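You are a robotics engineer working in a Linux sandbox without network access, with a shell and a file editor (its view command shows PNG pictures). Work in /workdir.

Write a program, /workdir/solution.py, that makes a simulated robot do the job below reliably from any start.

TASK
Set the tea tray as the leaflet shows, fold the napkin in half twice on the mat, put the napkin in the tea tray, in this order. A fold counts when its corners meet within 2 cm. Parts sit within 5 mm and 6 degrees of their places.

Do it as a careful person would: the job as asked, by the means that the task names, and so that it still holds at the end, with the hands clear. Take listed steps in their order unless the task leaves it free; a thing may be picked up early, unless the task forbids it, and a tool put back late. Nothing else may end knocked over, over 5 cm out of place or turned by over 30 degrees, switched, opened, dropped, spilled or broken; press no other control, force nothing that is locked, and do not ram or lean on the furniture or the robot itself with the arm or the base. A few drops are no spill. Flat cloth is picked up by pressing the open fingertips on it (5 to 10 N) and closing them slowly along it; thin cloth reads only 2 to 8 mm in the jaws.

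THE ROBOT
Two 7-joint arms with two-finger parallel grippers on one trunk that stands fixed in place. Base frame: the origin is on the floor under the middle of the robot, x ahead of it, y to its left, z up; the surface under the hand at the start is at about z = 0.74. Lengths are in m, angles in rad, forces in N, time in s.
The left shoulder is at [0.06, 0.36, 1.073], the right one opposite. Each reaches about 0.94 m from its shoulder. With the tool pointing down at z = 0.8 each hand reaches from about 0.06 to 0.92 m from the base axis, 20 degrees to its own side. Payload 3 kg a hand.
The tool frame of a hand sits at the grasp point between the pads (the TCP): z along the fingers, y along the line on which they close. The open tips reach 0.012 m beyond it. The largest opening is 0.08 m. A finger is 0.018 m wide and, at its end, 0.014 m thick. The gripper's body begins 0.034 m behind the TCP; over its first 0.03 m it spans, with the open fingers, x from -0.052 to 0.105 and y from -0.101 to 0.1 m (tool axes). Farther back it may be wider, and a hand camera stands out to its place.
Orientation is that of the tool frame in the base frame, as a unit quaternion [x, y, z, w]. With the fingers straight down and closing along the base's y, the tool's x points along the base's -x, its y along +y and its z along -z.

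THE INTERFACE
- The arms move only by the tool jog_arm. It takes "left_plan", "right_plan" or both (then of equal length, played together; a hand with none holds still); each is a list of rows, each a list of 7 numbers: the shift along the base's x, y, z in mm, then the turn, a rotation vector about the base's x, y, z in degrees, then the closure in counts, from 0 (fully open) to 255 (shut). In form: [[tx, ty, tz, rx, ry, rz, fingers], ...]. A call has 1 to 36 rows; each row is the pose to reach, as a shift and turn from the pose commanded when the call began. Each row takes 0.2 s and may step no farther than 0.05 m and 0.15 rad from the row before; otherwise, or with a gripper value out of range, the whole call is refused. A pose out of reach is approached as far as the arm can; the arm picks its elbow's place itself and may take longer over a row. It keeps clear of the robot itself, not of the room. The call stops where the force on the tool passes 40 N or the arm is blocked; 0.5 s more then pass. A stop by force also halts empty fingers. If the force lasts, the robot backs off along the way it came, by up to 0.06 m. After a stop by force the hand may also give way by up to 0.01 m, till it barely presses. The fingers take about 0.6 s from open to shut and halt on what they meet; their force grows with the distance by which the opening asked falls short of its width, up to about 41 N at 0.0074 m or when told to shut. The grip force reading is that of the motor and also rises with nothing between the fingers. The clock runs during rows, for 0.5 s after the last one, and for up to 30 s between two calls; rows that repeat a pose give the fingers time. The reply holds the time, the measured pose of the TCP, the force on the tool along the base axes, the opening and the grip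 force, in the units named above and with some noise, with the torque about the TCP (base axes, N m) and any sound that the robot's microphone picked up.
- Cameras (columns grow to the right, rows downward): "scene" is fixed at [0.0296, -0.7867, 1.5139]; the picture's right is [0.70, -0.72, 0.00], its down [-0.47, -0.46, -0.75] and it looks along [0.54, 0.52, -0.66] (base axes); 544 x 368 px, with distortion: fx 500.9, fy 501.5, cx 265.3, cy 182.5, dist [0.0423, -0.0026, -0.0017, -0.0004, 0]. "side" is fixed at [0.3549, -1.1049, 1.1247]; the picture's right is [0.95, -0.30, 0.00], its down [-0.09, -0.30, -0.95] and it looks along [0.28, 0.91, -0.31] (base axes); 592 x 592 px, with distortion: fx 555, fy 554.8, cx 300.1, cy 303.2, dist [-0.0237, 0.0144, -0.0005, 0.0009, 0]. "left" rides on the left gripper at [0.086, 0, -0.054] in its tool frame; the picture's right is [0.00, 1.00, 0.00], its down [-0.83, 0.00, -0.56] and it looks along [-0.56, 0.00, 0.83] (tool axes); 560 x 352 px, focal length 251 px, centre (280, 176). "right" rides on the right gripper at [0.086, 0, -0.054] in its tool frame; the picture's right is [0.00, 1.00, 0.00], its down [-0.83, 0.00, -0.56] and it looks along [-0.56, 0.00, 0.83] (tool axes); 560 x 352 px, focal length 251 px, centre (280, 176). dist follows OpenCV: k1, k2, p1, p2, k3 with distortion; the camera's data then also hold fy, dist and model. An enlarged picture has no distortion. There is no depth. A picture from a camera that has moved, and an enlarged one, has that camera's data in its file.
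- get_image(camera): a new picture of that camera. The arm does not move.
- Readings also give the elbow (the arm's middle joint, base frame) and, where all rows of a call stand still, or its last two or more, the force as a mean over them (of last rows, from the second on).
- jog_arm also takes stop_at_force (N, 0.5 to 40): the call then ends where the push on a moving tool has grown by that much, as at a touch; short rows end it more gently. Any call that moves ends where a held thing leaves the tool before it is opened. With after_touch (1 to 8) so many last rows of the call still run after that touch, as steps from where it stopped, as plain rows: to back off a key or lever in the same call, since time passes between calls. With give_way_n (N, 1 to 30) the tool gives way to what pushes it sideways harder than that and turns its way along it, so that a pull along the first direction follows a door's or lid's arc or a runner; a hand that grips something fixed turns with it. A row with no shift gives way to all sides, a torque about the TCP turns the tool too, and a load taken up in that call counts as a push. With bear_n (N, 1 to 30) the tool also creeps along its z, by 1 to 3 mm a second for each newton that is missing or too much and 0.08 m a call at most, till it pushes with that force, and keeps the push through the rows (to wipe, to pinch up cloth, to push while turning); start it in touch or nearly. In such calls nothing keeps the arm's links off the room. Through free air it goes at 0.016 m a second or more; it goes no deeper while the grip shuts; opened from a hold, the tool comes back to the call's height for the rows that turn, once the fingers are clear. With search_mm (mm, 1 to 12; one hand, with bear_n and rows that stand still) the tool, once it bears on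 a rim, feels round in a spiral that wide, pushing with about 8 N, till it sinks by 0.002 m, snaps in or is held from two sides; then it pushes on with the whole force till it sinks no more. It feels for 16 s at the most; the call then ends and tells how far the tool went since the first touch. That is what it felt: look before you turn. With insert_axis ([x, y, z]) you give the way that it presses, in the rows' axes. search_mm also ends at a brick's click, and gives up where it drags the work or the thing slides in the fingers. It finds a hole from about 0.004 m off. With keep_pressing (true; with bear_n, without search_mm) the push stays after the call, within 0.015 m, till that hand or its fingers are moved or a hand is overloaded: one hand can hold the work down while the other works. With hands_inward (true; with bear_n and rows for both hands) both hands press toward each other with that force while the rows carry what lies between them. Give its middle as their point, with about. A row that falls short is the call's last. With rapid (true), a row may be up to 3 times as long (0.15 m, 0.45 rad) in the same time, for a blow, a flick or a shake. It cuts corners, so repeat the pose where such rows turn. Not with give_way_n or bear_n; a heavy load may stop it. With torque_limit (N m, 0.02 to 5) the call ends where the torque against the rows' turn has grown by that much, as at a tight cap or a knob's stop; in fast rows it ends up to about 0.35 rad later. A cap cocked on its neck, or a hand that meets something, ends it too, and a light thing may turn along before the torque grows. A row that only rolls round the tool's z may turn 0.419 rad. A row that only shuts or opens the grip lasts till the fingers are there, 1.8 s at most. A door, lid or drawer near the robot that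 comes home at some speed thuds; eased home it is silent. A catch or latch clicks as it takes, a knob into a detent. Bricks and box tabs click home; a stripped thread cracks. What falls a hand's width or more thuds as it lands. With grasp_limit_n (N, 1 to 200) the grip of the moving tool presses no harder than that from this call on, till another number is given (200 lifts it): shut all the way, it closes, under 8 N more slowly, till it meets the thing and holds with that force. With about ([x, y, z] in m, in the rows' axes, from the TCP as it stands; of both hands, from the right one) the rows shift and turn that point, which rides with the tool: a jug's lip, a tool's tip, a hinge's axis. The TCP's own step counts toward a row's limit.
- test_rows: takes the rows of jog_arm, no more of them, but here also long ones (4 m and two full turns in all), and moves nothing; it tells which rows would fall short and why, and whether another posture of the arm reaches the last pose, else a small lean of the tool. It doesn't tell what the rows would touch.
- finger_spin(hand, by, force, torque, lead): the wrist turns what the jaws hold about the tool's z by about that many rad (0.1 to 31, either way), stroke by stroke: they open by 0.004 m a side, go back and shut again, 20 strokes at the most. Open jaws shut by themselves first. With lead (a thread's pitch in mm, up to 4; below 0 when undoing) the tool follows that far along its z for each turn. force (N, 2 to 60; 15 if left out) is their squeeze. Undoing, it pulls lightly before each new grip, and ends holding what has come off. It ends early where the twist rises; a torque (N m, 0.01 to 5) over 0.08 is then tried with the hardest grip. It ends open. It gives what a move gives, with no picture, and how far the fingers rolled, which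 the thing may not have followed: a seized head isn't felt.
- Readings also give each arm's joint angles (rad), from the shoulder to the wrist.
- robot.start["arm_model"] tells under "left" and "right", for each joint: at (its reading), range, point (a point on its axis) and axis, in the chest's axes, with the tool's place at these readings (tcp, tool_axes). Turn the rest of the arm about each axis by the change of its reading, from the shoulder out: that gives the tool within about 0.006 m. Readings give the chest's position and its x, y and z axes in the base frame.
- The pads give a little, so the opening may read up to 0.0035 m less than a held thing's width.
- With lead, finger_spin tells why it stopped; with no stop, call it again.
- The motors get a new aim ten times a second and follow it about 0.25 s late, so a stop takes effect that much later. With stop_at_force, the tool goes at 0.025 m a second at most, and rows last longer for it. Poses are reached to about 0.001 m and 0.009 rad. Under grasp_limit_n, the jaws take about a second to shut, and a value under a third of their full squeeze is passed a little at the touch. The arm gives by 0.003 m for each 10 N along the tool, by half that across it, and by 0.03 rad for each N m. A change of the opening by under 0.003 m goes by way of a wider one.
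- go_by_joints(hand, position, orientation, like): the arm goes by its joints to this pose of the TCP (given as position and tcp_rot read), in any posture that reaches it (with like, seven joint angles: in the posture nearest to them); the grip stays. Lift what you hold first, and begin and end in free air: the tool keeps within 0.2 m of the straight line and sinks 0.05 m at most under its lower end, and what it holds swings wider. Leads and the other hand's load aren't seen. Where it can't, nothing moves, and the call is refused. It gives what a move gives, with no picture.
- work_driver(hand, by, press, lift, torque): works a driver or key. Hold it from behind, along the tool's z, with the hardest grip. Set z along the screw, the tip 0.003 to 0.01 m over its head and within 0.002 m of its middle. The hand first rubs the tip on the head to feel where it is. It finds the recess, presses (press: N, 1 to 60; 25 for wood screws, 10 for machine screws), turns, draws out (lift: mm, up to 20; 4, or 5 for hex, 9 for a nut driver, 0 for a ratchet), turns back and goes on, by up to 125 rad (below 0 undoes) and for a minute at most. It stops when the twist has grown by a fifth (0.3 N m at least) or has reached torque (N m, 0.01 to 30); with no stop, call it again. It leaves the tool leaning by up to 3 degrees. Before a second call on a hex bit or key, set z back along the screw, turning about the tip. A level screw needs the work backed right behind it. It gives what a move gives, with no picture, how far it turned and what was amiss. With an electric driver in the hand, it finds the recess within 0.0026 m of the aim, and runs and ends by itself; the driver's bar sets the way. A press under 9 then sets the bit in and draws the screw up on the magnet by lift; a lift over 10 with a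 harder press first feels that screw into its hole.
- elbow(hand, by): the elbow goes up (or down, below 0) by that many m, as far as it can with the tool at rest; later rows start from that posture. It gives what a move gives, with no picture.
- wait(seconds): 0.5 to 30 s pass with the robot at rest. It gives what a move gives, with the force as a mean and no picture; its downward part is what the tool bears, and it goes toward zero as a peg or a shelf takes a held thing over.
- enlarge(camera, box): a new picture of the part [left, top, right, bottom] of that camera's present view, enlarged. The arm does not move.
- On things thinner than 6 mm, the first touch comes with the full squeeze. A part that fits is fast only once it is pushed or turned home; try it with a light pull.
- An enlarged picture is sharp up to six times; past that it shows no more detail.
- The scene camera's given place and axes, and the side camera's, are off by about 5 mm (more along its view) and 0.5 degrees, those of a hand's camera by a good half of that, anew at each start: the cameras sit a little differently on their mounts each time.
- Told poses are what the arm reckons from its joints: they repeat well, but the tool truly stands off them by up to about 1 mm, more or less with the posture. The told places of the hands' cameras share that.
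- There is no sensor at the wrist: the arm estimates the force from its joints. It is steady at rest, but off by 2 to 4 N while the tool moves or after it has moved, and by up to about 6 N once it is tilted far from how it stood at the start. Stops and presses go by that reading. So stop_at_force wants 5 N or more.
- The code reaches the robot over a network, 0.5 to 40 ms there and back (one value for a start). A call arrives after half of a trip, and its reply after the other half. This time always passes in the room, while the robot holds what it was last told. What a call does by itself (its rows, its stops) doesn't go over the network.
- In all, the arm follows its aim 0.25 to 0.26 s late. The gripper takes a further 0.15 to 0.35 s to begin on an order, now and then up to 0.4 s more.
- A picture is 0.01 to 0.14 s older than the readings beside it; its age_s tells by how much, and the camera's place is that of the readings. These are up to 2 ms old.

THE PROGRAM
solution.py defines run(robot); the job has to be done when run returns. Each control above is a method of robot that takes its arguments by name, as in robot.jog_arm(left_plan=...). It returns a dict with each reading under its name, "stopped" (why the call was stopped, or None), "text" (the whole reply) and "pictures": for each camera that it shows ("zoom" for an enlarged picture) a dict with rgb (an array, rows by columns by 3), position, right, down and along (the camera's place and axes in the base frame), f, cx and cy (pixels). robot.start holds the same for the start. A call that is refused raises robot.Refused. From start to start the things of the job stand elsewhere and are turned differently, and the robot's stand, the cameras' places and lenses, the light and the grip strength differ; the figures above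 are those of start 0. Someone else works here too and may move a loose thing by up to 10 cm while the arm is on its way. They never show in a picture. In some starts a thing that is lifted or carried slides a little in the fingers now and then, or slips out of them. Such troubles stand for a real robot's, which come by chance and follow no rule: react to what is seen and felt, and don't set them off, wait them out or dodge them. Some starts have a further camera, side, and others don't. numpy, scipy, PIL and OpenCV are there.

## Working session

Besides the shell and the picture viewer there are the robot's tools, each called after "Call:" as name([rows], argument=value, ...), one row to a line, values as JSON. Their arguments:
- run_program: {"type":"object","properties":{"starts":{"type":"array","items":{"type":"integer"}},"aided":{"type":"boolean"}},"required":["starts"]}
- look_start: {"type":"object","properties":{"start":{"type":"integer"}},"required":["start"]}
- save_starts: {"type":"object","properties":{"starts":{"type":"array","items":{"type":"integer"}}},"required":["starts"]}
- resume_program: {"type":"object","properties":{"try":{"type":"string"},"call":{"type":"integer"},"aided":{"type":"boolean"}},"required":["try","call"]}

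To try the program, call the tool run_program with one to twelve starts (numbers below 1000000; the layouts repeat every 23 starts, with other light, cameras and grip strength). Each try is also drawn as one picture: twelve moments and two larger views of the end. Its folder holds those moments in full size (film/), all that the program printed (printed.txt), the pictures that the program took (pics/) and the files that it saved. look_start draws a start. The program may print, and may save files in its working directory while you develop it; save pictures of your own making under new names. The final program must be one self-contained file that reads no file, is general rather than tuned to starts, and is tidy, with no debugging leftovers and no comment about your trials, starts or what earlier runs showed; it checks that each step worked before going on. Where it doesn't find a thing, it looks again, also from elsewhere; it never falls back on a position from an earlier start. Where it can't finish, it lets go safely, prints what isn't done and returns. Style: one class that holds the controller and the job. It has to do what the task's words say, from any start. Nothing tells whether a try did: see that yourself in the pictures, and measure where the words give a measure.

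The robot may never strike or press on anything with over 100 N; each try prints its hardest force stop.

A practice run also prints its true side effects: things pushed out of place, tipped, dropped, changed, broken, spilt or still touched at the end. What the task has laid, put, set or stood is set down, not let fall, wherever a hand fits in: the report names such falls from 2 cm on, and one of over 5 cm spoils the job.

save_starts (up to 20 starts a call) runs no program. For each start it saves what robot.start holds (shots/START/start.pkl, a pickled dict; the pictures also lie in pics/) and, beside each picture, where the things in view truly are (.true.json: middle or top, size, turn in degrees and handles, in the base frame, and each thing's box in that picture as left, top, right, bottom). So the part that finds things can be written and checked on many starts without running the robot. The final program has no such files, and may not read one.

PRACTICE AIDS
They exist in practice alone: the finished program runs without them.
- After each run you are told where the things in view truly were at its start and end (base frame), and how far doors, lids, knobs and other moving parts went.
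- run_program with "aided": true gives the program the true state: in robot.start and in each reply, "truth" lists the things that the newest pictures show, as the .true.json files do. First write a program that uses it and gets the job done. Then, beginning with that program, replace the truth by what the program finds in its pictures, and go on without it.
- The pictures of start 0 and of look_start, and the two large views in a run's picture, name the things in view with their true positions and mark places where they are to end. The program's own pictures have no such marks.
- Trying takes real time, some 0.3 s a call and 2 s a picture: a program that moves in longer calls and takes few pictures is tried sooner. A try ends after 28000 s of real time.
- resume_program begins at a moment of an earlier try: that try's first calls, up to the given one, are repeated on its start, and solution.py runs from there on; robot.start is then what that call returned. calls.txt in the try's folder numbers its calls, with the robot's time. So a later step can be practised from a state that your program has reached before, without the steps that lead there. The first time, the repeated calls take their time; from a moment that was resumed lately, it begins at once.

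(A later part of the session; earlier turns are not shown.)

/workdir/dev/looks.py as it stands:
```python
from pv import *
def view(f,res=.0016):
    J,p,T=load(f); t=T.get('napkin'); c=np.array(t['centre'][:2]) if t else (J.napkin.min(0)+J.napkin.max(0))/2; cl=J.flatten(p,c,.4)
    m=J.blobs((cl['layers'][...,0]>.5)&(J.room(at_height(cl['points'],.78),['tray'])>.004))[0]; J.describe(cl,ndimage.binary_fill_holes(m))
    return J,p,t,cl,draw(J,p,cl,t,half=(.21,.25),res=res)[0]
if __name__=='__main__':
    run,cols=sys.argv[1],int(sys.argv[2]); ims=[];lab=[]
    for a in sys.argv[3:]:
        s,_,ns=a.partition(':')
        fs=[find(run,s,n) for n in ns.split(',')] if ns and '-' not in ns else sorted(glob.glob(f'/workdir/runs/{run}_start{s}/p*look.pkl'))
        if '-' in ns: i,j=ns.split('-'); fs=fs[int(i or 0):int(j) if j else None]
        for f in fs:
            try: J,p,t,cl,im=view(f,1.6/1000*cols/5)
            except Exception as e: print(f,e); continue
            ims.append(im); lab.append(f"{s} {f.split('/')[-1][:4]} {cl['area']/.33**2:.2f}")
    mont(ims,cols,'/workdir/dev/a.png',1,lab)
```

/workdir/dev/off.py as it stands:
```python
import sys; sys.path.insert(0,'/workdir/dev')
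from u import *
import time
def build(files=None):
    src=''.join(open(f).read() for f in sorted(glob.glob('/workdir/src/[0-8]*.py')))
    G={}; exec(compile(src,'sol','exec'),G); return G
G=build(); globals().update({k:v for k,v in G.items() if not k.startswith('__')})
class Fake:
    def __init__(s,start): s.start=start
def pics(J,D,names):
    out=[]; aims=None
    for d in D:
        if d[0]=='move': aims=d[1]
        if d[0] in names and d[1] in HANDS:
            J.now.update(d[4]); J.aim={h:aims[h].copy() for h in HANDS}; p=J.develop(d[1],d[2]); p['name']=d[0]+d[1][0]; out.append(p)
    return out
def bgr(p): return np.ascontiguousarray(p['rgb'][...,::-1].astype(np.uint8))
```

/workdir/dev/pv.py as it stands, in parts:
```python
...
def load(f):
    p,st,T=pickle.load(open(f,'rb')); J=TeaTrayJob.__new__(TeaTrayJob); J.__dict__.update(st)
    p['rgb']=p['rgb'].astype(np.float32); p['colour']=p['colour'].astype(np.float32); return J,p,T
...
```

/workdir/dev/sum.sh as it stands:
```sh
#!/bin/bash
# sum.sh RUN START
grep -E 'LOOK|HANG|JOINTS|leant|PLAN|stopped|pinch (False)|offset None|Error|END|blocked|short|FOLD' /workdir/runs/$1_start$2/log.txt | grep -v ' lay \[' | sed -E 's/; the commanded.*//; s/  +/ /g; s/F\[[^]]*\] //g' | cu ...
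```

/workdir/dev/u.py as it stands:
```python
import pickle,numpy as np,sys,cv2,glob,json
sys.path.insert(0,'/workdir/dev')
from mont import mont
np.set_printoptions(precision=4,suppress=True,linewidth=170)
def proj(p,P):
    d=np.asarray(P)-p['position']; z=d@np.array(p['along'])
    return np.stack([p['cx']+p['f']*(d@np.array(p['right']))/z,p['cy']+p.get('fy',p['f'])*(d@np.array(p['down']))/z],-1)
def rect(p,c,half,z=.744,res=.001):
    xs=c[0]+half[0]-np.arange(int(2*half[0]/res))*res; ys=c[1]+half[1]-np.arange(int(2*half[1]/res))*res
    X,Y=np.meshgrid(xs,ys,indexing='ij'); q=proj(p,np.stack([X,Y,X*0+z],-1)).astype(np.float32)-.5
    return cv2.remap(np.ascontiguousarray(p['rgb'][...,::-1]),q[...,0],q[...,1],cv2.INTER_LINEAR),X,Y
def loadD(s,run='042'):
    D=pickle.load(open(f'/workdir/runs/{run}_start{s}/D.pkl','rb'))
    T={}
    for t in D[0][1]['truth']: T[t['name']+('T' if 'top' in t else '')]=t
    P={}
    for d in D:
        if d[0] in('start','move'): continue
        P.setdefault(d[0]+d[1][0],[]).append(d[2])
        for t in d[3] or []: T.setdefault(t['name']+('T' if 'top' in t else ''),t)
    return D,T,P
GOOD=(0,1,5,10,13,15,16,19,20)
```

```bash
cd /workdir; cat src/4_survey.py
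```

```text
    # ---------------------------------------------------------------- finding the things

    def survey(self):
        """Finds the mat, the table, the leaflet, the tray and the parts, and how the hand cameras sit."""
        def look(place, z, yaw, lean):
            self.move({hand: [pose(place * vec(1, SIDE[hand]), z, -yaw * SIDE[hand], lean)] for hand in HANDS})
            return [self.picture(hand) for hand in HANDS]

        self.move({hand: [shifted(self.aim[hand], z=max(0, 1.1 - self.aim[hand][2]))] for hand in HANDS})
        pictures = look((0.46, 0.30), 1.2, 0, (-12, 0)) + look((0.58, 0.28), 1.17, 0, (0, 0))
        self.find_table(pictures)
        ahead = np.clip(self.mat[0], 0.5, 0.68)
        pictures += look((ahead, 0.19), 1.1, 90, (0, 0)) + look((ahead + 0.03, 0.2), 1.07, 170, (15, 0))
        self.calibrate(pictures)
        self.find_leaflet(pictures)
        self.find_loose_things(pictures)

    def overhead(self, pictures, points):
        """The colours at the points, one layer for each picture."""
        return np.array([self.sample(picture, picture["colour"], points) for picture in pictures])

    @staticmethod
    def share(found, colours):
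        """In how large a share of the pictures that show a point it passed the test."""
        return found.sum(0) / np.maximum(np.isfinite(colours[..., 0]).sum(0), 1)

    def find_table(self, pictures):
        points = self.plane(vec(0.7, 0), (0.55, 0.9), 0.004, TABLE_Z)
        colours = self.overhead(pictures, points)
        wood = self.morph(self.share(length(colours[..., :2]) < 0.09, colours) > 0.4, cv2.MORPH_OPEN, 2)
        if not wood.any():
            raise RuntimeError("the table was not found")
        self.table = np.percentile(points[wood][:, :2], (0.2, 99.8), axis=0)
        inside = ((points[..., :2] > self.table[0]) & (points[..., :2] < self.table[1])).all(-1)
        blue = self.share(length(colours[..., :2] - MAT_COLOUR) < 0.11, colours) > 0.5
        mats = self.blobs(self.morph(blue & inside, cv2.MORPH_OPEN, 2), 2000)
        if not mats:
            raise RuntimeError("the mat was not found")
        centre, size, angle = cv2.minAreaRect(points[mats[0]][:, :2].astype(np.float32))
        turns = round(angle / 90)
        self.mat, self.mat_half = vec(*centre, angle - 90 * turns), np.roll(size, turns) / 2 + 0.002
        near_end = self.table[np.argmin(abs(self.table[:, 1] - self.mat[1])), 1]
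        self.wall = near_end + 0.025 * np.sign(near_end)

    def calibrate(self, pictures):
        """Fits the mat and both camera mounts so that the mat's edges agree in all pictures."""
        def adopt(values):
            self.mat, self.mat_half = values[:3], values[3:5]
            self.mount = dict(zip(HANDS, values[5:].reshape(2, 6)))
            return self.outline(self.mat, self.mat_half)

        def misses(values):
            points, normals = adopt(values)
            parts = [values[5:] / np.tile([0.003] * 3 + [0.005] * 3, 2), (self.mat_half - MAT_HALF) / 0.0002]
            for picture, good, pixels, z in edges:
                seen = self.on_plane(picture, pixels, z)
                distance = length(at_height(seen, z) - picture["position"])
                parts.append(((seen - points[good]) * normals[good]).sum(1) / (0.002 * distance))
            return np.concatenate(parts)

        values = np.r_[self.mat, self.mat_half, np.zeros(12)]
        for reach in (0.018, 0.007):
            points, normals = adopt(values)
            offsets, edges = np.linspace(-reach, reach, 61), []
            for picture in pictures:
                z = np.where(((picture["position"][:2] - points) * normals).sum(1) > 0, TABLE_Z, MAT_Z)
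                lines = at_height(points[:, None] + offsets[:, None] * normals[:, None], z[:, None])
                colour = self.sample(picture, picture["colour"][..., :2], lines)
                good = (length(colour[:, :8].mean(1) - MAT_COLOUR) < 0.13) & (length(colour[:, -8:].mean(1)) < 0.1)
                light = np.nan_to_num(self.sample(picture, picture["rgb"][..., 0] ** 2.2, lines))[good]
                rising = ndimage.gaussian_filter1d(light, 3, order=1, mode="nearest")
                weights = np.maximum(rising - 0.5 * rising.max(1, keepdims=True), 0) + 1e-9
                found = points[good] + (weights @ offsets / weights.sum(1))[:, None] * normals[good]
                edges.append((picture, good, self.pixels(picture, at_height(found, z[good])), z[good]))
            scale = np.r_[0.001, 0.001, 0.1, np.full(14, 0.001)]
            values = optimize.least_squares(misses, values, loss="soft_l1", x_scale=scale).x
        adopt(values)

    def find_leaflet(self, pictures):
        """The middle of the leaflet's foot, the way that it faces and its half width."""
        points = self.plane(self.table.mean(0), (self.table[1] - self.table[0]) / 2 - 0.01, 0.003, TABLE_Z)
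        colours = self.overhead(pictures, points)
        bare = (length(colours[..., :2]) < 0.1) | (length(colours[..., :2] - MAT_COLOUR) < 0.11)
        paper = (length(colours[..., :2] - PAPER_COLOUR) < 0.1) & (colours[..., 2] > -0.6)
        off_mat = (abs((points[..., :2] - self.mat[:2]) @ axes(self.mat[2]).T) > self.mat_half).any(-1)
        sheet = (self.share(paper, colours) > 0.3) & (self.share(bare, colours) < 0.26) & off_mat
        sheets = self.blobs(self.morph(self.morph(sheet, cv2.MORPH_CLOSE, 2), cv2.MORPH_OPEN, 2), 600)
        if not sheets:
            raise RuntimeError("the leaflet was not found")
        hull = cv2.convexHull(points[sheets[0]][:, :2].astype(np.float32))[:, 0].astype(float)
        facing = heading(self.mat[:2] - hull.mean(0))
        angles = 180 * round(facing / 180) + np.arange(-30, 30, 0.5)
        cloud = points[sheets[0]][:, :2]
        fronts = cloud @ unit(angles).T
        foot = fronts > np.percentile(fronts, 99.7, axis=0) - 0.012
        best = np.argmax(foot.sum(0))
        frame = axes(angles[best])
        ends = np.percentile(cloud[foot[:, best]] @ frame[1], (0, 100))
        middle = vec(np.percentile(fronts[:, best], 99.7) + 0.002, ends.mean()) @ frame
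        self.leaflet = vec(*middle, angles[best], max(0.21, np.diff(ends)[0] / 2))

    def leaflet_pixels(self, picture):
        """The pixels that the leaflet covers."""
        back = (LEAFLET_TOP_Z - TABLE_Z) * np.tan(LEAFLET_SLOPE)
        section = [(0.004, TABLE_Z), (0.01 - back, LEAFLET_TOP_Z + 0.005), (-0.02 - back, LEAFLET_TOP_Z + 0.005),
                   (-LEAFLET_DEPTH, TABLE_Z)]
        corners = np.array([at_height(self.leaflet[:2] + vec(front, side * (self.leaflet[3] + 0.008)) @ axes(self.leaflet[2]), z)
                            for front, z in section for side in (-1, 1)])
        shares = np.linspace(0, 1, 12)[:, None, None, None]
        points = (shares * corners[:, None] + (1 - shares) * corners).reshape(-1, 3)
        origin, frame = self.camera(picture)
        points = points[(points - origin) @ frame[:, 2] > 0.02]
        mask = np.zeros(picture["clear"].shape, np.uint8)
        if len(points):
            cv2.fillConvexPoly(mask, cv2.convexHull(self.pixels(picture, points).astype(np.int32)), 1)
        return mask > 0

    def find_loose_things(self, pictures):
        if not self.find_tray(pictures):
            raise RuntimeError("the tray was not found")
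        self.tray_hand = "left" if self.tray[1] > 0 else "right"
        for name in [name for name in PARTS if not self.seated(name)]:
            sightings = list(filter(None, (self.find_part(picture, name) for picture in pictures)))
            self.parts.pop(name, None)
            if sightings:
                places = np.array([foot for _, foot in sightings])
                agree = length(places[:, None] - places) < 0.015
                best = np.argmax(agree @ [score for score, _ in sightings])
                self.parts[name] = np.median(places[agree[best]], 0)
        points = self.plane(self.mat, self.mat_half + 0.1, 0.004, MAT_Z + 0.01)
        seen = np.array([self.sample(picture, self.napkin_pixels(picture), points) for picture in pictures])
        cloth = self.blobs(self.share(seen > 0.5, seen[..., None]) > 0.55)
        if cloth:
            self.napkin = points[cloth[0]][::5, :2]

    def napkin_pixels(self, picture):
        """The pixels that show the napkin: its red checks and the white between them."""
        red, blue, light = np.moveaxis(picture["colour"].astype(np.float32), -1, 0)
        scale = picture["f"] / (picture["position"][2] - MAT_Z)
        checks = (red > 0.55) & (blue > 0.08) & ~self.leaflet_pixels(picture)
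        near = self.morph(checks, cv2.MORPH_DILATE, np.ceil(0.016 * scale))
        weight, level = (cv2.GaussianBlur(checks * layer, (0, 0), 0.008 * scale) for layer in (1.0, red + light))
        bright = red + light > level / (weight + 1e-6) - 0.3
        cloth = checks | (near & bright & (blue > 0.13) & (red - 0.5 * blue > -0.37))
        return self.morph(self.morph(cloth, cv2.MORPH_CLOSE, np.ceil(0.002 * scale)), cv2.MORPH_OPEN, np.ceil(0.002 * scale))

    def find_tray(self, pictures):
        """Looks for the tray anywhere on the table."""
        step = 0.005
        points = self.plane(self.table.mean(0), (self.table[1] - self.table[0]) / 2 + 0.05, step, POCKET_RIM_Z)
        colours = self.overhead(pictures, points)
        red, blue = colours[..., 0], colours[..., 1]
        brown = (red > -0.03) & (red < 0.45) & (blue > -0.5) & ((red + blue > 0.11) | (red > 0.15))
        evidence = self.share(brown, colours) - 0.4 * np.isfinite(red).any(0)
        offsets = self.plane(vec(0, 0), (0.22, 0.22), step, 0)[..., :2]
        guesses = []
        for angle in range(0, 90, 4):
            shape = (abs(offsets @ axes(angle).T) < TRAY_HALF.mean()).all(-1)
            scores = signal.fftconvolve(evidence, shape, "same")
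            guesses.append((scores.max(), *points.reshape(-1, 3)[scores.argmax(), :2], angle))
        guess = vec(*max(guesses)[1:])
        nearest = sorted(pictures, key=lambda p: -np.isfinite(self.sample(p, p["clear"], self.plane(guess, TRAY_HALF, 0.02, TABLE_Z))).sum()
                         / length(p["position"] - at_height(guess, TABLE_Z)) ** 0.5)
        fits = [self.fit_tray(nearest[0], guess + vec(0, 0, turn), 0.024, 6) for turn in (0, 90, 180, 270)]
        score, place = max(fits, key=lambda fit: fit[0])
        if score > 0.3:
            self.place_tray(place)
        return score > 0.3

    def place_tray(self, place):
        """Takes the tray's new place; the parts in its pockets go with it."""
        inside = [name for name in PARTS if self.seated(name)]
        self.tray = place
        self.parts.update({name: at_height(self.pocket(name), TRAY_FLOOR_Z) for name in inside})

    def fit_tray(self, picture, guess, reach, swing):
        """Lays the tray's rim and pockets on the picture's edges; returns how well they fit, and where."""
        rim, rim_normals = self.outline(vec(0, 0, 0), TRAY_HALF - 0.0005, 20)
        ring = unit(np.arange(0, 360, 12))
        points = np.concatenate([rim] + [pocket + (radius + 0.0017) * ring for radius, _, pocket in PARTS.values()]
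                                + [np.c_[np.full(20, 0.0695), np.linspace(-0.125, 0.125, 20)]])
        normals = np.concatenate([rim_normals] + [ring] * len(PARTS) + [np.tile([1.0, 0.0], (20, 1))])
        z = np.where(np.arange(len(points)) < len(rim), TRAY_RIM_Z, POCKET_RIM_Z)
        standing = [[*(foot + UP * share * PARTS[name][1]), 1.25 * PARTS[name][0]] for name, foot in self.parts.items()
                    for share in (0.3, 0.8) if name not in self.load.values()]
        if standing:
            picture = dict(picture, clear=picture["clear"] & ~self.hidden(picture, np.array(standing)))
        scale = picture["f"] / length(picture["position"] - at_height(guess, TABLE_Z))

        def scores(places, light, gap):
            cos, sin = unit(places[:, 2]).T[..., None]
            sides = [np.stack([places[:, :1] + x * cos - y * sin, places[:, 1:2] + x * sin + y * cos], -1)
                     for x, y in ((points + gap * normals).T, (points - gap * normals).T)]
            outer, inner = (self.sample(picture, light, at_height(side, z)) for side in sides)
            steps = np.tanh(abs(outer - inner) / 0.15)
            return np.nansum(steps, 1) / np.maximum(np.isfinite(steps).sum(1), 60)

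        best = guess
        for blur, reach, swing in ((0.0015, reach, swing), (0.001, 0.004, 1.5), (0.0006, 0.0012, 0.4)):
            light = cv2.GaussianBlur(np.log(picture["rgb"].mean(2) + 4), (0, 0), max(0.6, blur * scale))
            shifts = np.linspace(-reach, reach, 2 * max(4, int(reach / 0.002)) + 1)
            places = best + np.stack(grid(shifts, shifts, np.linspace(-swing, swing, 2 * max(4, int(swing)) + 1)), -1)
            found = scores(places, light, max(1.5 * blur, 0.8 / scale))
            best = places[np.argmax(found)]
        return found.max(), best

    def pocket(self, name):
        return self.tray[:2] + vec(*PARTS[name][2]) @ axes(self.tray[2])

    @staticmethod
    def part_pixels(picture, name):
        """The pixels that have the part's colour, and those that may be it with a sheen on it."""
        red, blue, _ = np.moveaxis(picture["colour"], -1, 0)
        own = {"tea caddy": (red < -0.4) & (blue < 0.13),
               "sugar tin": (blue < -0.21) & (abs(red) < 0.2),
               "milk powder tin": (abs(red + 0.12) < 0.1) & (abs(blue - 0.245) < 0.115),
               "enamel cup": red > 0.25}[name]
        offsets, towards = picture["colour"][..., :2] - PAPER_COLOUR, PART_COLOURS[name] - PAPER_COLOUR
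        shares = np.clip(offsets @ towards / (towards @ towards + 1e-6), 0, 1)
        return own, own | (length(offsets - shares[..., None] * towards) < 0.12)

    def find_part(self, picture, name, near=None, reach=0.14):
        """Where the picture shows that part standing upright, found by its round top: (score, foot) or None."""
        radius, height, _ = PARTS[name]
        own, shiny = self.part_pixels(picture, name)
        printed = self.leaflet_pixels(picture)
        if name in self.parts:
            printed &= ~self.hidden(picture, np.array([[*(self.parts[name] + UP * height), radius + 0.01]]))
        points = self.plane(self.table.mean(0), (self.table[1] - self.table[0]) / 2, 0.0025, MAT_Z + height)
        disc = cv2.getStructuringElement(cv2.MORPH_ELLIPSE, (2 * int(radius / 0.0025) - 3,) * 2)

        def filled(mask, drop):
            found = self.sample(picture, mask & ~printed, points - UP * drop)
            seen, inside = (cv2.filter2D(np.float32(layer), -1, disc / disc.sum()) for layer in (found >= 0, found > 0.5))
            return inside / np.maximum(seen, 0.75)

        coloured = np.maximum(filled(own, 0), filled(own, 0.6 * height))
        likely, matt = filled(own, 0) > 0.86, name in ("tea caddy", "sugar tin")
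        if matt or reach < 0.02:
            likely |= (filled(shiny, 0) > 0.7) & (coloured > 0.25)
        if near is not None:
            likely &= length(points[..., :2] - near[:2]) < reach
        if not likely.any():
            return None
        scale = picture["f"] / (picture["position"][2] - MAT_Z - height)
        logs = cv2.GaussianBlur(np.log(picture["rgb"] + 4), (0, 0), max(0.6, 0.0006 * scale))
        ring, gap = unit(np.arange(0, 360, 7.5)), max(0.001, 1 / scale)

        def scores(circles, z):
            outer, inner, around = (at_height(circles[:, None, :2] + (circles[:, None, 2:] + by) * ring, z)
                                    for by in (gap, -gap, 0.006))
            steps = np.tanh(abs(self.sample(picture, logs, outer) - self.sample(picture, logs, inner)).max(-1) / 0.25)
            behind = normed(circles[:, :2] - picture["position"][:2]) @ ring.T > 0.1
            spill = np.nan_to_num(self.sample(picture, own, around)) * behind
            facing = np.clip((normed(picture["position"] - inner)[..., :2] * ring).sum(-1) / 0.3 - 0.3, 0, 1)
            bare = facing * np.nan_to_num(1 - self.sample(picture, own, inner - UP * 0.5 * height))
            return np.nansum(steps - 0.7 * spill - 0.9 * matt * bare, 1) / np.maximum(np.isfinite(steps).sum(1), 40)

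        some = slice(None, None, 1 + likely.sum() // 20000)
        circles = at_height(points[likely][some], radius - 0.0007)
        best = circles[np.argmax(scores(circles, MAT_Z + height) + 0.15 * coloured[likely][some])]
        floor = self.ground(best[:2])
        for span in (0.006, 0.0012):
            shifts = np.linspace(-span, span, 13)
            circles = best + np.stack(grid(shifts, shifts, np.linspace(-0.001, 0.001, 5)), -1)
            found = scores(circles, floor + height)
            best = circles[np.argmax(found)]
        return (found.max(), at_height(best, floor)) if found.max() > 0.4 else None

    def ground(self, xy):
        """The height on which a part stands at that place."""
        if self.tray is not None and (abs((xy - self.tray[:2]) @ axes(self.tray[2]).T) < TRAY_HALF).all():
            return TRAY_FLOOR_Z
        return MAT_Z if (abs((xy - self.mat[:2]) @ axes(self.mat[2]).T) < self.mat_half).all() else TABLE_Z
```

```bash
cd /workdir; cat src/5_tins.py; cat dev/pv.py dev/t10.py; ls runs | tail -30; nproc
```

```text
    # ---------------------------------------------------------------- setting the tray

    def set_tray(self):
        for _ in range(3):
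            for name in PARTS:
                self.seat(name)
            if self.tray_is_set():
                return
        raise RuntimeError("the parts do not stay in their pockets")

    def seated(self, name):
        return name in self.parts and length(self.parts[name][:2] - self.pocket(name)) < 0.0055

    def tray_is_set(self):
        """Looks at the tray, from more sides if need be; a part that doesn't show in its pocket counts as lost."""
        unseen = set(PARTS)
        for shift in ((0.05, 0), (0.1, 0.09), (0.1, -0.09)):
            picture = self.look_at_tray(shift)
            unseen = {name for name in unseen if not self.find_part(picture, name, self.pocket(name), 0.006)}
            if not unseen:
                return True
        self.parts = {name: foot for name, foot in self.parts.items() if name not in unseen}
        return False

    def seat(self, name):
        """Brings one part into its pocket, by way of a free spot if the hand at the tray can't reach it."""
        for attempt in range(12):
            if name not in self.parts:
                self.search(attempt)
            elif self.seated(name):
                return
            else:
                hand, target = self.tray_hand, at_height(self.pocket(name), TRAY_FLOOR_Z)
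                room, hold, grip = self.plan_carry(hand, name, target)
                far = length(self.parts[name][:2] - SHOULDER[hand][:2]) > 0.74
                if room < 0.003 or (far and abs(hold[1]) > 15) or self.parts[name][1] * SIDE[hand] < -0.26:
                    target = self.relay_spot(name)
                    options = [(*self.plan_carry(side, name, target), side) for side in HANDS
                               if self.parts[name][1] * SIDE[side] > -0.26]
                    room, hold, grip, hand = max(options, key=lambda option: option[0])
                if room < -0.008:
                    del self.parts[name]
                elif self.pick(hand, name, grip):
                    self.put(hand, name, hold, target)
        raise RuntimeError(f"the {name} is not in its pocket")

    def search(self, attempt=0):
        """Looks over the whole table again for the tray and the loose parts, from another side at each attempt."""
        pictures, yaw = [], (0, -35, 35)[attempt % 3]
        for ahead, lean in ((0.46, -14), (0.6, 0)):
            self.travel({hand: pose((ahead, 0.29 * SIDE[hand]), 1.17, yaw * SIDE[hand], (lean, 0)) for hand in HANDS})
            pictures += [self.picture(hand) for hand in HANDS]
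        self.find_loose_things(pictures)

    def look_at_tray(self, shift=(0.0, 0.0)):
        """Finds the tray anew, looking at a point that is shifted from its middle; returns the picture."""
        for attempt in range(3):
            target = self.tray[:2] + shift @ axes(self.tray[2])
            picture = self.view([self.tray_hand], target, self.outline(self.tray, TRAY_HALF, 4)[0], 0.44, enlarged=False)
            score, place = self.fit_tray(picture, self.tray, 0.006, 2)
            if score > 0.5:
                self.place_tray(place)
            if score > 0.5 or self.find_tray([picture]):
                return picture
            self.search(attempt)
        raise RuntimeError("the tray was not found")

    def grips(self, hand, name, foot, depths, tilts, spare):
        """Grips on the part standing at `foot`, by depth, tilt and yaw, and the room that each leaves."""
        radius, height, _ = PARTS[name]
        depth, tilt, yaw = np.meshgrid(depths, tilts, np.arange(-210, 211, 7.5), indexing="ij")
        poses = pose(foot, foot[2] + height - depth, yaw, tilt[..., None] * unit(yaw), min(80, 2000 * radius + spare))
        room = np.minimum(self.slack({hand: poses}, [name]), self.slack({hand: shifted(poses, z=0.06)}, [name]))
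        palm = 0.031 - depth * np.cos(np.radians(tilt)) - radius * abs(np.sin(np.radians(tilt)))
        return poses, np.where(palm > 0.002, np.minimum(room, 0.02), -1)

    def plan_carry(self, hand, name, target):
        """The hold (depth, tilt) that suits both where the part stands and the target, its room, and the grip."""
        depths, tilts = vec(0.012, 0.016, 0.02), np.arange(-40, 41, 5.0)
        poses, here = self.grips(hand, name, self.parts[name], depths, tilts, 20)
        _, there = self.grips(hand, name, target, depths, tilts, 12)
        yaws = poses[0, 0, :, 3]
        room = np.minimum(here[..., None], there[..., None, :])
        worth = (room + 0.15 * (here[..., None] + there[..., None, :]) + 0.5 * depths[:, None, None, None]
                 - 0.0002 * abs(tilts + 2)[:, None, None]
                 - 1.5e-5 * (abs(yaws[:, None] - yaws) + abs(yaws[:, None] - self.aim[hand][3])))
        best = np.unravel_index(np.argmax(worth), worth.shape)
        return room[best], (depths[best[0]], tilts[best[1]]), poses[best[:3]]

    def relay_spot(self, name):
        """A free and level spot that both hands reach."""
        radius, height, _ = PARTS[name]
        spots = self.plane(self.table.mean(0), (self.table[1] - self.table[0]) / 2 - 0.06, 0.02, TABLE_Z).reshape(-1, 3)
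        spots = spots[abs(spots[:, 1]) < 0.23]
        mat_edge = (abs((spots[:, :2] - self.mat[:2]) @ axes(self.mat[2]).T) - self.mat_half).max(1)
        free = self.room(spots + UP * 0.02, [name]) - radius - 0.025
        if len(self.napkin):
            free = np.minimum(free, length(spots[:, None, :2] - self.napkin).min(1) - radius - 0.025)
        keep = (abs(mat_edge) > radius + 0.006) & (free > -0.015) & (length(spots - self.parts[name]) > 0.04)
        spots, free = spots[keep], free[keep]
        if not len(spots):
            raise RuntimeError("there is no free spot on the table")
        yaws = np.arange(-180, 181, 30)
        poses = pose(spots[:, None], TABLE_Z + height - 0.016, yaws)
        reach = [self.slack({hand: poses}, [name]).max(1) for hand in HANDS]
        far = np.max([length(spots[:, :2] - SHOULDER[hand][:2]) for hand in HANDS], 0)
        worth = np.minimum(free, 0.025) + np.minimum(np.min(reach, 0), 0.02) - 0.03 * abs(far - 0.62)
        spot = spots[np.argmax(worth)]
        return at_height(spot, self.ground(spot[:2]))

    def sight(self, hand, grip, above, z, angle):
        """A pose above the grip from which the camera sees the place under it, at height z, at that angle to the tool."""
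        high, tilt = shifted(grip, z=above), grip[4:6] @ unit(grip[3])
        eye = self.turn(high).apply(CAMERA_PLACE)
        ahead = -eye[:2] @ unit(grip[3]) - (high[2] + eye[2] - z) * np.tan(np.radians(angle + tilt))
        shares = np.linspace(0, 1, 9)
        options = shifted(high, shares[:, None] * ahead * unit(grip[3]))
        return self.within_reach(hand, options[np.argmax(np.minimum(self.slack({hand: options}), 0.008) + 0.01 * shares)])

    def pick(self, hand, name, grip):
        """Looks at the part from above it, takes it and lifts it; tells whether the hand has it."""
        (radius, height, _), expected = PARTS[name], self.parts[name]
        goals = {hand: self.sight(hand, grip, 0.1, expected[2] + height, 16)}
        if length(self.aim[OTHER[hand]][:2] - grip[:2]) < 0.3:
            goals[OTHER[hand]] = self.rest(OTHER[hand])
        self.travel(goals, low=0.86)
        found = self.find_part(self.picture(hand), name, expected)
        if not found:
            del self.parts[name]
            return False
        self.parts[name], moved = found[1], found[1] - expected
        if length(moved) > 0.008:
            return False
        grip = shifted(grip, moved, moved[2])
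        if self.move({hand: [shifted(grip, z=0.075), shifted(grip, z=0.04)]}, 0.12) or self.move({hand: [grip]}, 0.05):
            self.rise([hand])
            return False
        self.set_fingers({hand: 0}, grasp_limit_n=22)
        if abs(self.width(hand) - 2 * radius) > 0.007:
            self.set_fingers({hand: 80})
            self.rise([hand])
            return False
        self.load[hand] = name
        self.move({hand: [shifted(self.aim[hand], z=0.025)]}, 0.05)
        return self.still_holds(hand)

    def still_holds(self, hand):
        """Tells whether the hand still has its part; if not, the part counts as lost."""
        name = self.load[hand]
        if abs(self.width(hand) - 2 * PARTS[name][0]) < 0.007:
            return True
        self.load[hand] = None
        self.parts.pop(name, None)
        self.rise([hand], 0.05)
        self.set_fingers({hand: 80})
        return False

    def hold_over(self, hand, name, hold, target):
        """The pose in which the held part stands on the target."""
        poses, room = self.grips(hand, name, target, *hold, 12)
        return shifted(poses.reshape(-1, 7)[np.argmax(room - 1.5e-5 * abs(poses[..., 3] - self.aim[hand][3]))], opening=0)

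    def carry(self, hand, goal, hold):
        """Takes the held part to the goal over the other parts; tells whether the hand still has it."""
        goals = {hand: goal}
        if length(self.aim[OTHER[hand]][:2] - goal[:2]) < 0.35:
            goals[OTHER[hand]] = self.rest(OTHER[hand])
        self.travel(goals, 0.18, 0.83 + PARTS[self.load[hand]][1] - hold[0])
        return self.still_holds(hand)

    def put(self, hand, name, hold, target):
        """Sets the held part down at the target, which is its pocket or a free spot."""
        if target[2] == TRAY_FLOOR_Z:
            if self.insert(hand, name, hold):
                return self.release(hand, name, at_height(self.pocket(name), TRAY_FLOOR_Z))
            target = self.relay_spot(name) if self.load[hand] else None
        if self.load[hand]:
            down = self.hold_over(hand, name, hold, target)
            if self.carry(hand, shifted(down, z=0.09), hold):
                if not self.move({hand: [shifted(down, z=0.025)]}, 0.09):
                    self.touch(hand, down[2] - 0.006)
                if self.still_holds(hand):
                    self.release(hand, name, target)
        return None

    def insert(self, hand, name, hold):
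        """Lowers the held part into its pocket, feeling round for it if it lands on the rim; tells whether it is in."""
        for _ in range(3):
            down = self.hold_over(hand, name, hold, at_height(self.pocket(name), TRAY_FLOOR_Z))
            if not self.carry(hand, self.sight(hand, down, 0.13, POCKET_RIM_Z, 12), hold):
                return False
            score, place = self.fit_tray(self.picture(hand), self.tray, 0.006, 2)
            if score < 0.5:
                self.look_at_tray()
                continue
            self.place_tray(place)
            down = self.hold_over(hand, name, hold, at_height(self.pocket(name), TRAY_FLOOR_Z))
            if not self.carry(hand, shifted(down, z=0.085), hold):
                return False
            if not self.move({hand: [shifted(down, z=0.03)]}, 0.06):
                self.touch(hand, down[2] - 0.004)
                met = self.aim[hand][2]
                if 0.007 < met - down[2] < 0.028:
                    self.play({hand: np.array([self.aim[hand]] * 4)}, bear_n=7, search_mm=4, insert_axis=[0, 0, -1])
                if self.aim[hand][2] < max(down[2] + 0.007, met - 0.01):
                    return self.still_holds(hand)
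            self.rise([hand])
            if not self.still_holds(hand):
                return False
        return False

    def release(self, hand, name, foot):
        """Lets go of the part, rises and sees that it stayed; one that clings to a finger is pressed off."""
        radius, height, _ = PARTS[name]
        self.set_fingers({hand: 2000 * radius + 12})
        down = self.aim[hand]
        self.load[hand], self.parts[name] = None, foot
        for _ in range(3):
            self.rise([hand], 0.075)
            picture = self.picture(hand)
            if self.find_part(picture, name, foot, 0.008):
                return
            between = self.plane(self.aim[hand], (0.008, 0.008), 0.004, self.aim[hand][2] - 0.015) - at_height(radius * unit(down[3]), 0)
            if not np.nanmean(self.sample(dict(picture, clear=picture["clear"] | True), self.part_pixels(picture, name)[0], between)) > 0.8:
                break
            self.move({hand: [shifted(down, z=0.02)]}, 0.05)
            self.touch(hand, down[2] - 0.009, 22)
        if foot[2] != TRAY_FLOOR_Z:
            del self.parts[name]
import sys; sys.path.insert(0,'/workdir/dev')
from off import *
def load(f):
    p,st,T=pickle.load(open(f,'rb')); J=TeaTrayJob.__new__(TeaTrayJob); J.__dict__.update(st)
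    p['rgb']=p['rgb'].astype(np.float32); p['colour']=p['colour'].astype(np.float32); return J,p,T
def find(run,s,n): return sorted(glob.glob(f'/workdir/runs/{run}_start{s}/p{int(n):03d}_*.pkl'))[0]
def draw(J,p,cloth,t=None,half=(.25,.28),res=.0012,c=None):
    if c is None: c=(cloth['inside'].min(0)+cloth['inside'].max(0))/2
    P=J.plane(c,half,res,.745)[::-1,::-1]; im=np.ascontiguousarray(np.nan_to_num(J.sample(p,p['rgb'],P))[...,::-1].astype(np.uint8))
    Q=lambda q: tuple(np.round(((P[0,0,:2]-np.array(q[:2]))/res)[::-1]).astype(int).tolist())
    if cloth:
        m=(J.read(cloth,P[...,:2])[...,0]>.5).astype(np.uint8); cv2.drawContours(im,cv2.findContours(m,0,1)[0],-1,(160,160,0),1)
        for tip,d in cloth['tips']: cv2.line(im,Q(tip),Q(tip-.012*d),(255,0,255),1)
        for k in cloth['corners']:
            for e,w in zip(k['edges'],k['walks']):
                cv2.line(im,Q(k['at']),Q(k['at']+.03*e),(0,255,0),1)
                for q in w[1:]: cv2.circle(im,Q(q),2,(0,255,0),-1)
            cv2.putText(im,f"{k['score']:.2f}"+''.join('WR'[int(b>0)] for b in k['begins']),Q(k['at']+[.012,.02]),0,.42,(0,255,0),1)
    if t:
        for q in t['own_corners']: cv2.circle(im,Q(q),6,(0,255,255),1)
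    return im,Q
if __name__=='__main__':
    run,cols,scale=sys.argv[1],int(sys.argv[2]),float(sys.argv[3]); ims=[];lab=[]
    for a in sys.argv[4:]:
        s,ns=a.split(':')
        for n in ns.split(','):
            f=find(run,s,n); J,p,T=load(f); im=bgr(p); im[~p['clear']]=im[~p['clear']]*.6+[60,0,0]
            ims.append(cv2.resize(im,None,fx=min(560/im.shape[1],352/im.shape[0]),fy=min(560/im.shape[1],352/im.shape[0]))); lab.append(s+' '+f.split('/')[-1][1:-4])
    mont(ims,cols,'/workdir/dev/a.png',scale,lab)
from pv import *
def state(s):
    f=sorted(glob.glob(f'/workdir/runs/0[45]*_start{s}/p*.pkl'))[-1]; J,p,T=load(f)
    J.parts={n:at_height(J.pocket(n),TRAY_FLOOR_Z) for n in PARTS}; J.load={h:None for h in HANDS}; J.mat=vec(*T['matT']['top'][:2],0); J.mat_half=MAT_HALF; return J
if __name__=='__main__':
  for s in sys.argv[1:]:
    J=state(s); print('start',s,'mat',J.mat,'leaf',J.leaflet,'tray',J.tray)
    name='rope'; grips=np.array([[*J.mat[:2],30]])
    while True:
        t=time.time(); pl=J.plan_lay(name,[(0,grips),(0,grips[::-1])][:1+(name in('triangle','sheet'))])
        if not pl: print('  ',name,'none'); break
        rows=J.rows({h:w[0] for h,w in pl['ways'].items()},pl['ways'],.1,30); c=J.footprint(name,pl['site'])
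        oh=(abs((c-J.mat[:2])@axes(J.mat[2]).T)-J.mat_half).max()
        print(f"   {name:8s} {time.time()-t:.1f}s cost {pl['cost']:.2f} room {J.slack(rows).min():.3f} mid {(c.mean(0)-J.mat[:2]).round(2)} dir {wrap(pl['site'][2]):.0f} over {oh:.3f}",*[f"{h[0]} {w[0][3]:.0f}>{w[-1][3]:.0f} t{w[0][4:6]@unit(w[0][3]):.0f} L{length(w[:,4:6]).max():.0f}" for h,w in pl['ways'].items()])
        if not LAYS[name]['then']: break
        name,*g=LAYS[name]['then']; grips=placed(pl['site'],g)
050_start12
050_start15
050_start16
050_start2
050_start21
050_start3
050_start4
050_start5
050_start9
051_start0
051_start15
051_start9
052_start0
052_start10
052_start12
052_start15
052_start16
052_start2
052_start3
052_start9
053_start0
053_start10
053_start12
053_start15
053_start16
053_start2
053_start21
053_start3
053_start5
053_start9
2
```

```bash
cd /workdir/dev; python3 - <<'E'
from pv import *
f=sorted(glob.glob('/workdir/runs/053_start16/p*.pkl'))[-1]; J,p,T=load(f)
print(T['napkin'])
E
for s in 9 16 5 21; do echo == $s; ./sum.sh 053 $s 150 | grep -E 'FOLD|END|PLAN' ; done; python3 looks.py 053 5 9:-1- 16:-1- 2>/dev/null; ls /workdir/runs/053_start16
```

```text
{'name': 'napkin', 'centre': [0.686, -0.048, 0.744], 'corners': [[0.518, 0.118, 0.741], [0.521, -0.217, 0.741], [0.857, -0.215, 0.744], [0.848, 0.114, 0.744]], 'top_z': 0.755, 'own_corners': [[0.857, -0.215, 0.744], [0.848, 0.114, 0.744], [0.518, 0.118, 0.741], [0.521, -0.217, 0.741]], 'lies_open': 0.98}
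== 9
 PLAN rope cost -0.18 site [0.5603, 0.2956, 90.1333] l [0.554 0.004] 75>-90 t-12 L12
 PLAN triangle cost 0.03 site [0.6259, 0.0658, 0.1333] l [0.561 0.303] -103>-90 t0 L0 r [ 0.485 -0.089] 73>90 t0 L0
 PLAN sheet cost 0.52 site [0.4479, 0.2503, 150.1333] r [0.433 0.069] -2>15 t0 L0 l [0.625 0.242] -97>-75 t0 L12
 FOLD start sides [333, 322, 310, 314] diag [469, 435] open 0.89
 FOLD S True short 0.029 0.89 0.86 p18 area 1.02 sides [337, 335, 335, 336] diag [471, 479] open 0.99
END 162.3 {tea caddy:[0.8258, 0.2965, 0.74], sugar tin:[0.4314, 0.4641, 0.74], milk powder tin:[0.6597, 0.4142, 0.74], enamel cup:[0.5388, 0.4999, 0.7
== 16
 PLAN sheet cost 0.23 site [0.5589, -0.0451, 179.8446] r [ 0.673 -0.132] 90>45 t0 L32 l [0.73 0.033] -128>-45 t0 L44
 FOLD start sides [300, 294, 315, 312] diag [460, 402] open 0.87
 FOLD S True short 0.058 0.89 0.40 p13 area 0.98 sides [323, 328, 328, 331] diag [457, 470] open 0.96
 FOLD S True short 0.012 0.98 0.93 p14 area 1.00 sides [329, 330, 335, 336] diag [475, 465] open 0.98
END 86.2 {tea caddy:[0.5421, -0.3597, 0.74], sugar tin:[0.8719, -0.3799, 0.74], milk powder tin:[0.6372, -0.3319, 0.74], enamel cup:[0.7245, -0.4423, 
== 5
 PLAN rope cost 1.62 site [0.63, 0.1548, 90.1654] r [ 0.641 -0.054] 205>90 t0 L11
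 PLAN sheet cost 0.95 site [0.5804, 0.0146, 180.1654] r [ 0.592 -0.129] 105>45 t0 L44 l [0.673 0.1 ] -195>-45 t0 L44
 PLAN sheet cost 0.70 site [0.8204, 0.0153, 0.1654] l [0.793 0.015] -177>-135 t-12 L12 r [ 0.577 -0.113] 47>135 t0 L24
 FOLD start sides [322, 318, 290, 287] diag [434, 426] open 0.8
 FOLD S True short 0.041 0.93 0.40 p18 area 0.93 sides [337, 327, 302, 311] diag [444, 459] open 0.89
 FOLD S True short 0.020 0.94 0.90 p19 area 0.94 sides [337, 337, 313, 320] diag [474, 450] open 0.92
 FOLD S True short 0.009 0.87 0.56 p20 area 0.98 sides [337, 336, 327, 327] diag [465, 473] open 0.94
END 203.0 {tea caddy:[0.5207, -0.3624, 0.74], sugar tin:[0.7277, -0.3298, 0.74], milk powder tin:[0.917, -0.3876, 0.74], enamel cup:[0.6972, -0.4378, 
== 21
 PLAN rope cost 0.76 site [0.8304, -0.318, 300.0373] r [ 0.71 -0.242] 92>120 t0 L0
 PLAN triangle cost 0.35 site [0.7752, -0.0848, 0.0373] l [ 0.641 -0.018] -62>-90 t0 L0 r [ 0.818 -0.314] 125>90 t0 L0
 PLAN sheet cost 1.72 site [0.5802, -0.0249, 180.0373] r [ 0.602 -0.086] -4>45 t-12 L44 l [0.782 0.104] -100>-45 t0 L44
 PLAN sheet cost 1.86 site [0.5802, -0.0249, 180.0373] r [ 0.618 -0.153] 55>45 t0 L44 l [0.589 0.085] -61>-45 t-12 L44
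 NOPLAN sheet 2
 PLAN triangle cost 0.47 site [0.7752, -0.0848, 0.0373] l [0.569 0.102] -42>-90 t-12 L12 r [ 0.801 -0.178] 145>90 t0 L0
 FOLD start sides [317, 322, 292, 333] diag [43, 435] open 0.49
END 215.5 {tea caddy:[0.5271, -0.4879, 0.74], sugar tin:[0.7139, -0.5021, 0.74], milk powder tin:[0.8423, -0.5546, 0.74], enamel cup:[0.7197, -0.4225,
calls.txt
film
film.png
log.txt
p001_survey.pkl
p002_survey.pkl
p003_survey.pkl
p004_survey.pkl
p005_survey.pkl
p006_survey.pkl
p007_survey.pkl
p008_survey.pkl
p009_look.pkl
p010_lay.pkl
p011_lay.pkl
p012_look.pkl
p013_look.pkl
p014_look.pkl
pics
printed.txt
solution.py
```

```bash
cd /workdir; grep -h 'stopped' runs/05*/log.txt | sed -E 's/^ +//' | cut -c1-330 | awk 'NR%3==0' | head -14; cat dev/x4.py | head -30; cat dev/off.py
```

```text
. l[0.8242, 0.0753, 1.0817] F[1.3, 1.6, 1.3] w0.0022 g36.7 r[0.8313, -0.1509, 1.0826] F[-1.3, -0.7, 2.9] w0.0 g14.3 stopped in row 17 (right hand): the held thing left the tool; the commanded pose is now the measured one
. r[0.3559, -0.13, 0.7582] F[-0.4, 3.2, 1.9] w0.0266 g0.0 stopped in row 4 (right hand): the force on the tool passed its limit at 40 N (the readings are from after the stop); the commanded pose is now the measured one
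. l[0.5813, 0.2426, 0.7561] F[0.8, 1.2, 2.1] w0.0043 g0.1 r[0.3376, 0.182, 0.7578] F[1.2, 3.2, 1.0] w0.0094 g0.1 hardest press of base, trunk or arm so far: 32 N / stopped in row 2 (left hand): the force on the tool passed its limit at 40 N (the readings are from after the stop); the commanded pose is now the measured one
. l[0.4607, 0.1393, 0.7589] F[0.5, 2.0, 0.4] w0.0015 g41.3 r[0.4601, -0.1099, 0.7585] F[-3.0, -1.4, 3.6] w0.0021 g40.9 stopped in row 3 (left hand): the force on the tool passed its limit at 40 N (the readings are from after the stop); the commanded pose is now the measured one
. l[0.5834, -0.0598, 0.7596] F[-0.3, 1.9, 1.0] w0.0037 g0.3 r[0.6345, -0.2364, 0.7555] F[-0.9, -0.4, 0.5] w0.0057 g0.1 stopped in row 8 (right hand): the force on the tool passed its limit at 40 N (the readings are from after the stop); the commanded pose is now the measured one
stopped = self.call("jog_arm", **plans, **options)["stopped"]
['stopped', 'text', 'every row is in reach', 'truth', 'pictures'] every row is in reach None
['stopped', 'text', 'every row is in reach', 'truth', 'pictures'] every row is in reach None
['stopped', 'text', 'every row is in reach', 'truth', 'pictures'] every row is in reach None
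. l[0.3588, 0.1656, 1.1391] F[1.3, -2.8, 0.3] w0.0025 g36.0 r[0.3599, -0.0777, 1.1421] F[-4.2, 3.7, 2.8] w0.0023 g40.2 the left forearm leant on something, up to 34 N / stopped in row 6 (left hand): the arm was blocked; the commanded pose is now the measured one
. l[0.4699, 0.3145, 1.1713] F[1.2, 0.6, 1.0] w0.046 g0.1 r[0.558, 0.0434, 1.1083] F[-4.6, 0.5, 3.7] w0.0785 g0.1 the left forearm leant on something, up to 19 N / stopped in row 13 (left hand): the arm was blocked; the commanded pose is now the measured one
. l[0.4858, 0.3191, 1.1771] F[1.6, 0.6, -0.4] w0.0456 g0.1 r[0.5874, 0.0279, 1.1216] F[-3.0, -1.5, 3.9] w0.079 g0.0 the left forearm leant on something, up to 40 N / stopped in row 13 (left hand): the arm was blocked; the commanded pose is now the measured one
stopped = self.play({hand: own[reached:] for hand, own in rows.items()})
. l[0.4006, 0.2533, 0.7584] F[1.6, -0.8, -0.5] w0.0355 g0.0 stopped in row 3 (left hand): the force on the tool passed its limit at 40 N (the readings are from after the stop); the commanded pose is now the measured one
def _run(s):
    rng=np.random.default_rng(int(abs(s.now['left_position'][0])*1e4)); out=[]
    s.move({h:[s.rest(h)] for h in HANDS})
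    n=0
    while len(out)<150:
        c=vec(rng.uniform(.4,.8),rng.uniform(-.15,.15)); d=rng.uniform(.15,.33)*unit(90+rng.uniform(-90,90)); z=rng.choice([.8,.9,1.08])
        P={}
        for h in HANDS:
            xy=c+SIDE[h]*d/2; yaw=float(s.handy(h,xy,rng.uniform(-180,180))); 
            P[h]=pose(xy,max(z,1.08) ,yaw,rng.choice([0,12,22,-12,-24])*unit(yaw)+rng.choice([0,0,12,25])*normed(xy-SHOULDER[h][:2]),0)
            P[h][2]=z+.05
        if min(s.arm(h,P[h][None])[2][0] for h in HANDS)<.015: continue
        a,ra,_=s.arm('left',P['left'][None]); b,rb,_=s.arm('right',P['right'][None]); g=(length(a[0][:,None]-b[0])-ra[:,None]-rb).min()
        if not 0<g<.1: continue
        plans={}
        for h in HANDS:
            poses=np.array([s.aim[h]+k*(P[h]-s.aim[h]) for k in np.linspace(.1,1,10)])
            turns=s.turn(poses)*Rotation.from_quat(s.now[h+'_tcp_rot']).inv()
            plans[h+'_plan']=np.c_[1000*(poses[:,:3]-s.now[h+'_position']),turns.as_rotvec(degrees=True),np.full(10,255)].tolist()
        r=s.robot.test_rows(**plans); out.append((P,r['text']))
        if len(out)<4: _log(list(r.keys()),r['text'],r.get('stopped'))
    pickle.dump(out,open('tr.pkl','wb'))
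TeaTrayJob.run=_run
import sys; sys.path.insert(0,'/workdir/dev')
from u import *
import time
def build(files=None):
    src=''.join(open(f).read() for f in sorted(glob.glob('/workdir/src/[0-8]*.py')))
    G={}; exec(compile(src,'sol','exec'),G); return G
G=build(); globals().update({k:v for k,v in G.items() if not k.startswith('__')})
class Fake:
    def __init__(s,start): s.start=start
def pics(J,D,names):
    out=[]; aims=None
    for d in D:
        if d[0]=='move': aims=d[1]
        if d[0] in names and d[1] in HANDS:
            J.now.update(d[4]); J.aim={h:aims[h].copy() for h in HANDS}; p=J.develop(d[1],d[2]); p['name']=d[0]+d[1][0]; out.append(p)
    return out
def bgr(p): return np.ascontiguousarray(p['rgb'][...,::-1].astype(np.uint8))
```

```bash
cd /workdir; grep -h 'passed its limit' runs/05[23]*/log.txt | grep -vE ', 0\.7[56][0-9]*\]' | sed -E 's/^ +//' | cut -c1-260 | head -8; cat dev/x3.py dev/x2.py | cut -c1-200
```

```text
. l[0.5576, 0.1334, 0.8626] F[-1.7, -10.6, 0.7] w0.0022 g40.9 r[0.5583, -0.1047, 0.8631] F[1.7, 11.3, 1.1] w0.0022 g40.3 stopped in row 13 (right hand): the force on the tool passed its limit at 40 N (the readings are from after the stop); the commanded pose i
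. l[0.3621, 0.0992, 1.086] F[-2.0, -12.0, -1.7] w0.0018 g44.2 r[0.352, -0.1095, 1.0808] F[0.9, 12.7, 1.1] w0.002 g41.2 stopped in row 19 (right hand): the force on the tool passed its limit at 44 N (the readings are from after the stop); the commanded pose is 
. l[0.3647, 0.1022, 1.0828] F[-2.4, -13.5, -1.7] w0.0018 g44.2 r[0.3546, -0.1077, 1.0814] F[2.9, 16.7, 1.2] w0.002 g40.4 stopped in row 1 (right hand): the force on the tool passed its limit at 48 N (the readings are from after the stop); the commanded pose is
. l[0.3672, 0.1032, 1.0827] F[0.8, -14.0, -2.7] w0.0018 g43.8 r[0.3566, -0.1076, 1.082] F[2.5, 17.0, -2.2] w0.002 g40.0 stopped in row 3 (right hand): the force on the tool passed its limit at 44 N (the readings are from after the stop); the commanded pose is 
. l[0.7644, 0.1123, 1.0824] F[-0.2, -8.8, 2.0] w0.0021 g38.4 r[0.7493, -0.0751, 1.0847] F[-1.3, 7.7, 2.6] w0.0017 g40.5 stopped in row 19 (left hand): the force on the tool passed its limit at 42 N (the readings are from after the stop); the commanded pose is 
. l[0.7584, 0.1127, 1.0788] F[-1.5, -8.0, 0.7] w0.0021 g38.2 r[0.7384, -0.0738, 1.0811] F[0.0, 6.9, 2.1] w0.0017 g41.3 stopped in row 2 (left hand): the force on the tool passed its limit at 44 N (the readings are from after the stop); the commanded pose is no
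. l[0.7537, 0.1124, 1.0812] F[-2.1, -7.0, 1.5] w0.0021 g37.9 r[0.7319, -0.0734, 1.0843] F[-1.3, 6.6, 4.7] w0.0017 g40.7 stopped in row 3 (left hand): the force on the tool passed its limit at 43 N (the readings are from after the stop); the commanded pose is n
. l[0.5826, 0.1025, 0.7741] F[-1.3, -25.7, 0.7] w0.0016 g28.1 r[0.5829, -0.114, 0.7756] F[1.0, 25.3, 0.4] w0.0016 g34.9 the left forearm leant on something, up to 40 N / hardest press of base, trunk or arm so far: 37 N / stopped in row 35 (left hand): the forc
def HANG(s,at,d):
    _sides(s,'a',True)
    def shake(xs,zs):
        s.play({h:shifted(p,vec(*xs)[:,None]*d,vec(*zs)) for h,p in at.items()},rapid=True); s.move({h:[p] for h,p in at.items()})
    tests={'Hfast':([.12,0]*4+[0],[0]*9),'V':([0]*9,[.13,0]*4+[0]),'Hslow':([.14,.14,0,0]*2+[0],[0]*9),'Vslow':([0]*9,[.14,.14,0,0]*2+[0])}
    names=list(tests); k=_n[0]%4; names=names[k:]+names[:k]
    for n in names: shake(*tests[n]); _sides(s,n,n==names[-1])
def _run(s):
    s.survey()
    for i in range(5):
        cloth=s.look_at_napkin()
        if i==4 or cloth['area']>.96*NAPKIN**2: break
        any(s.lay(name,cloth,ch) for name,ch in s.ways_to_open(cloth))
TeaTrayJob.run=_run
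```

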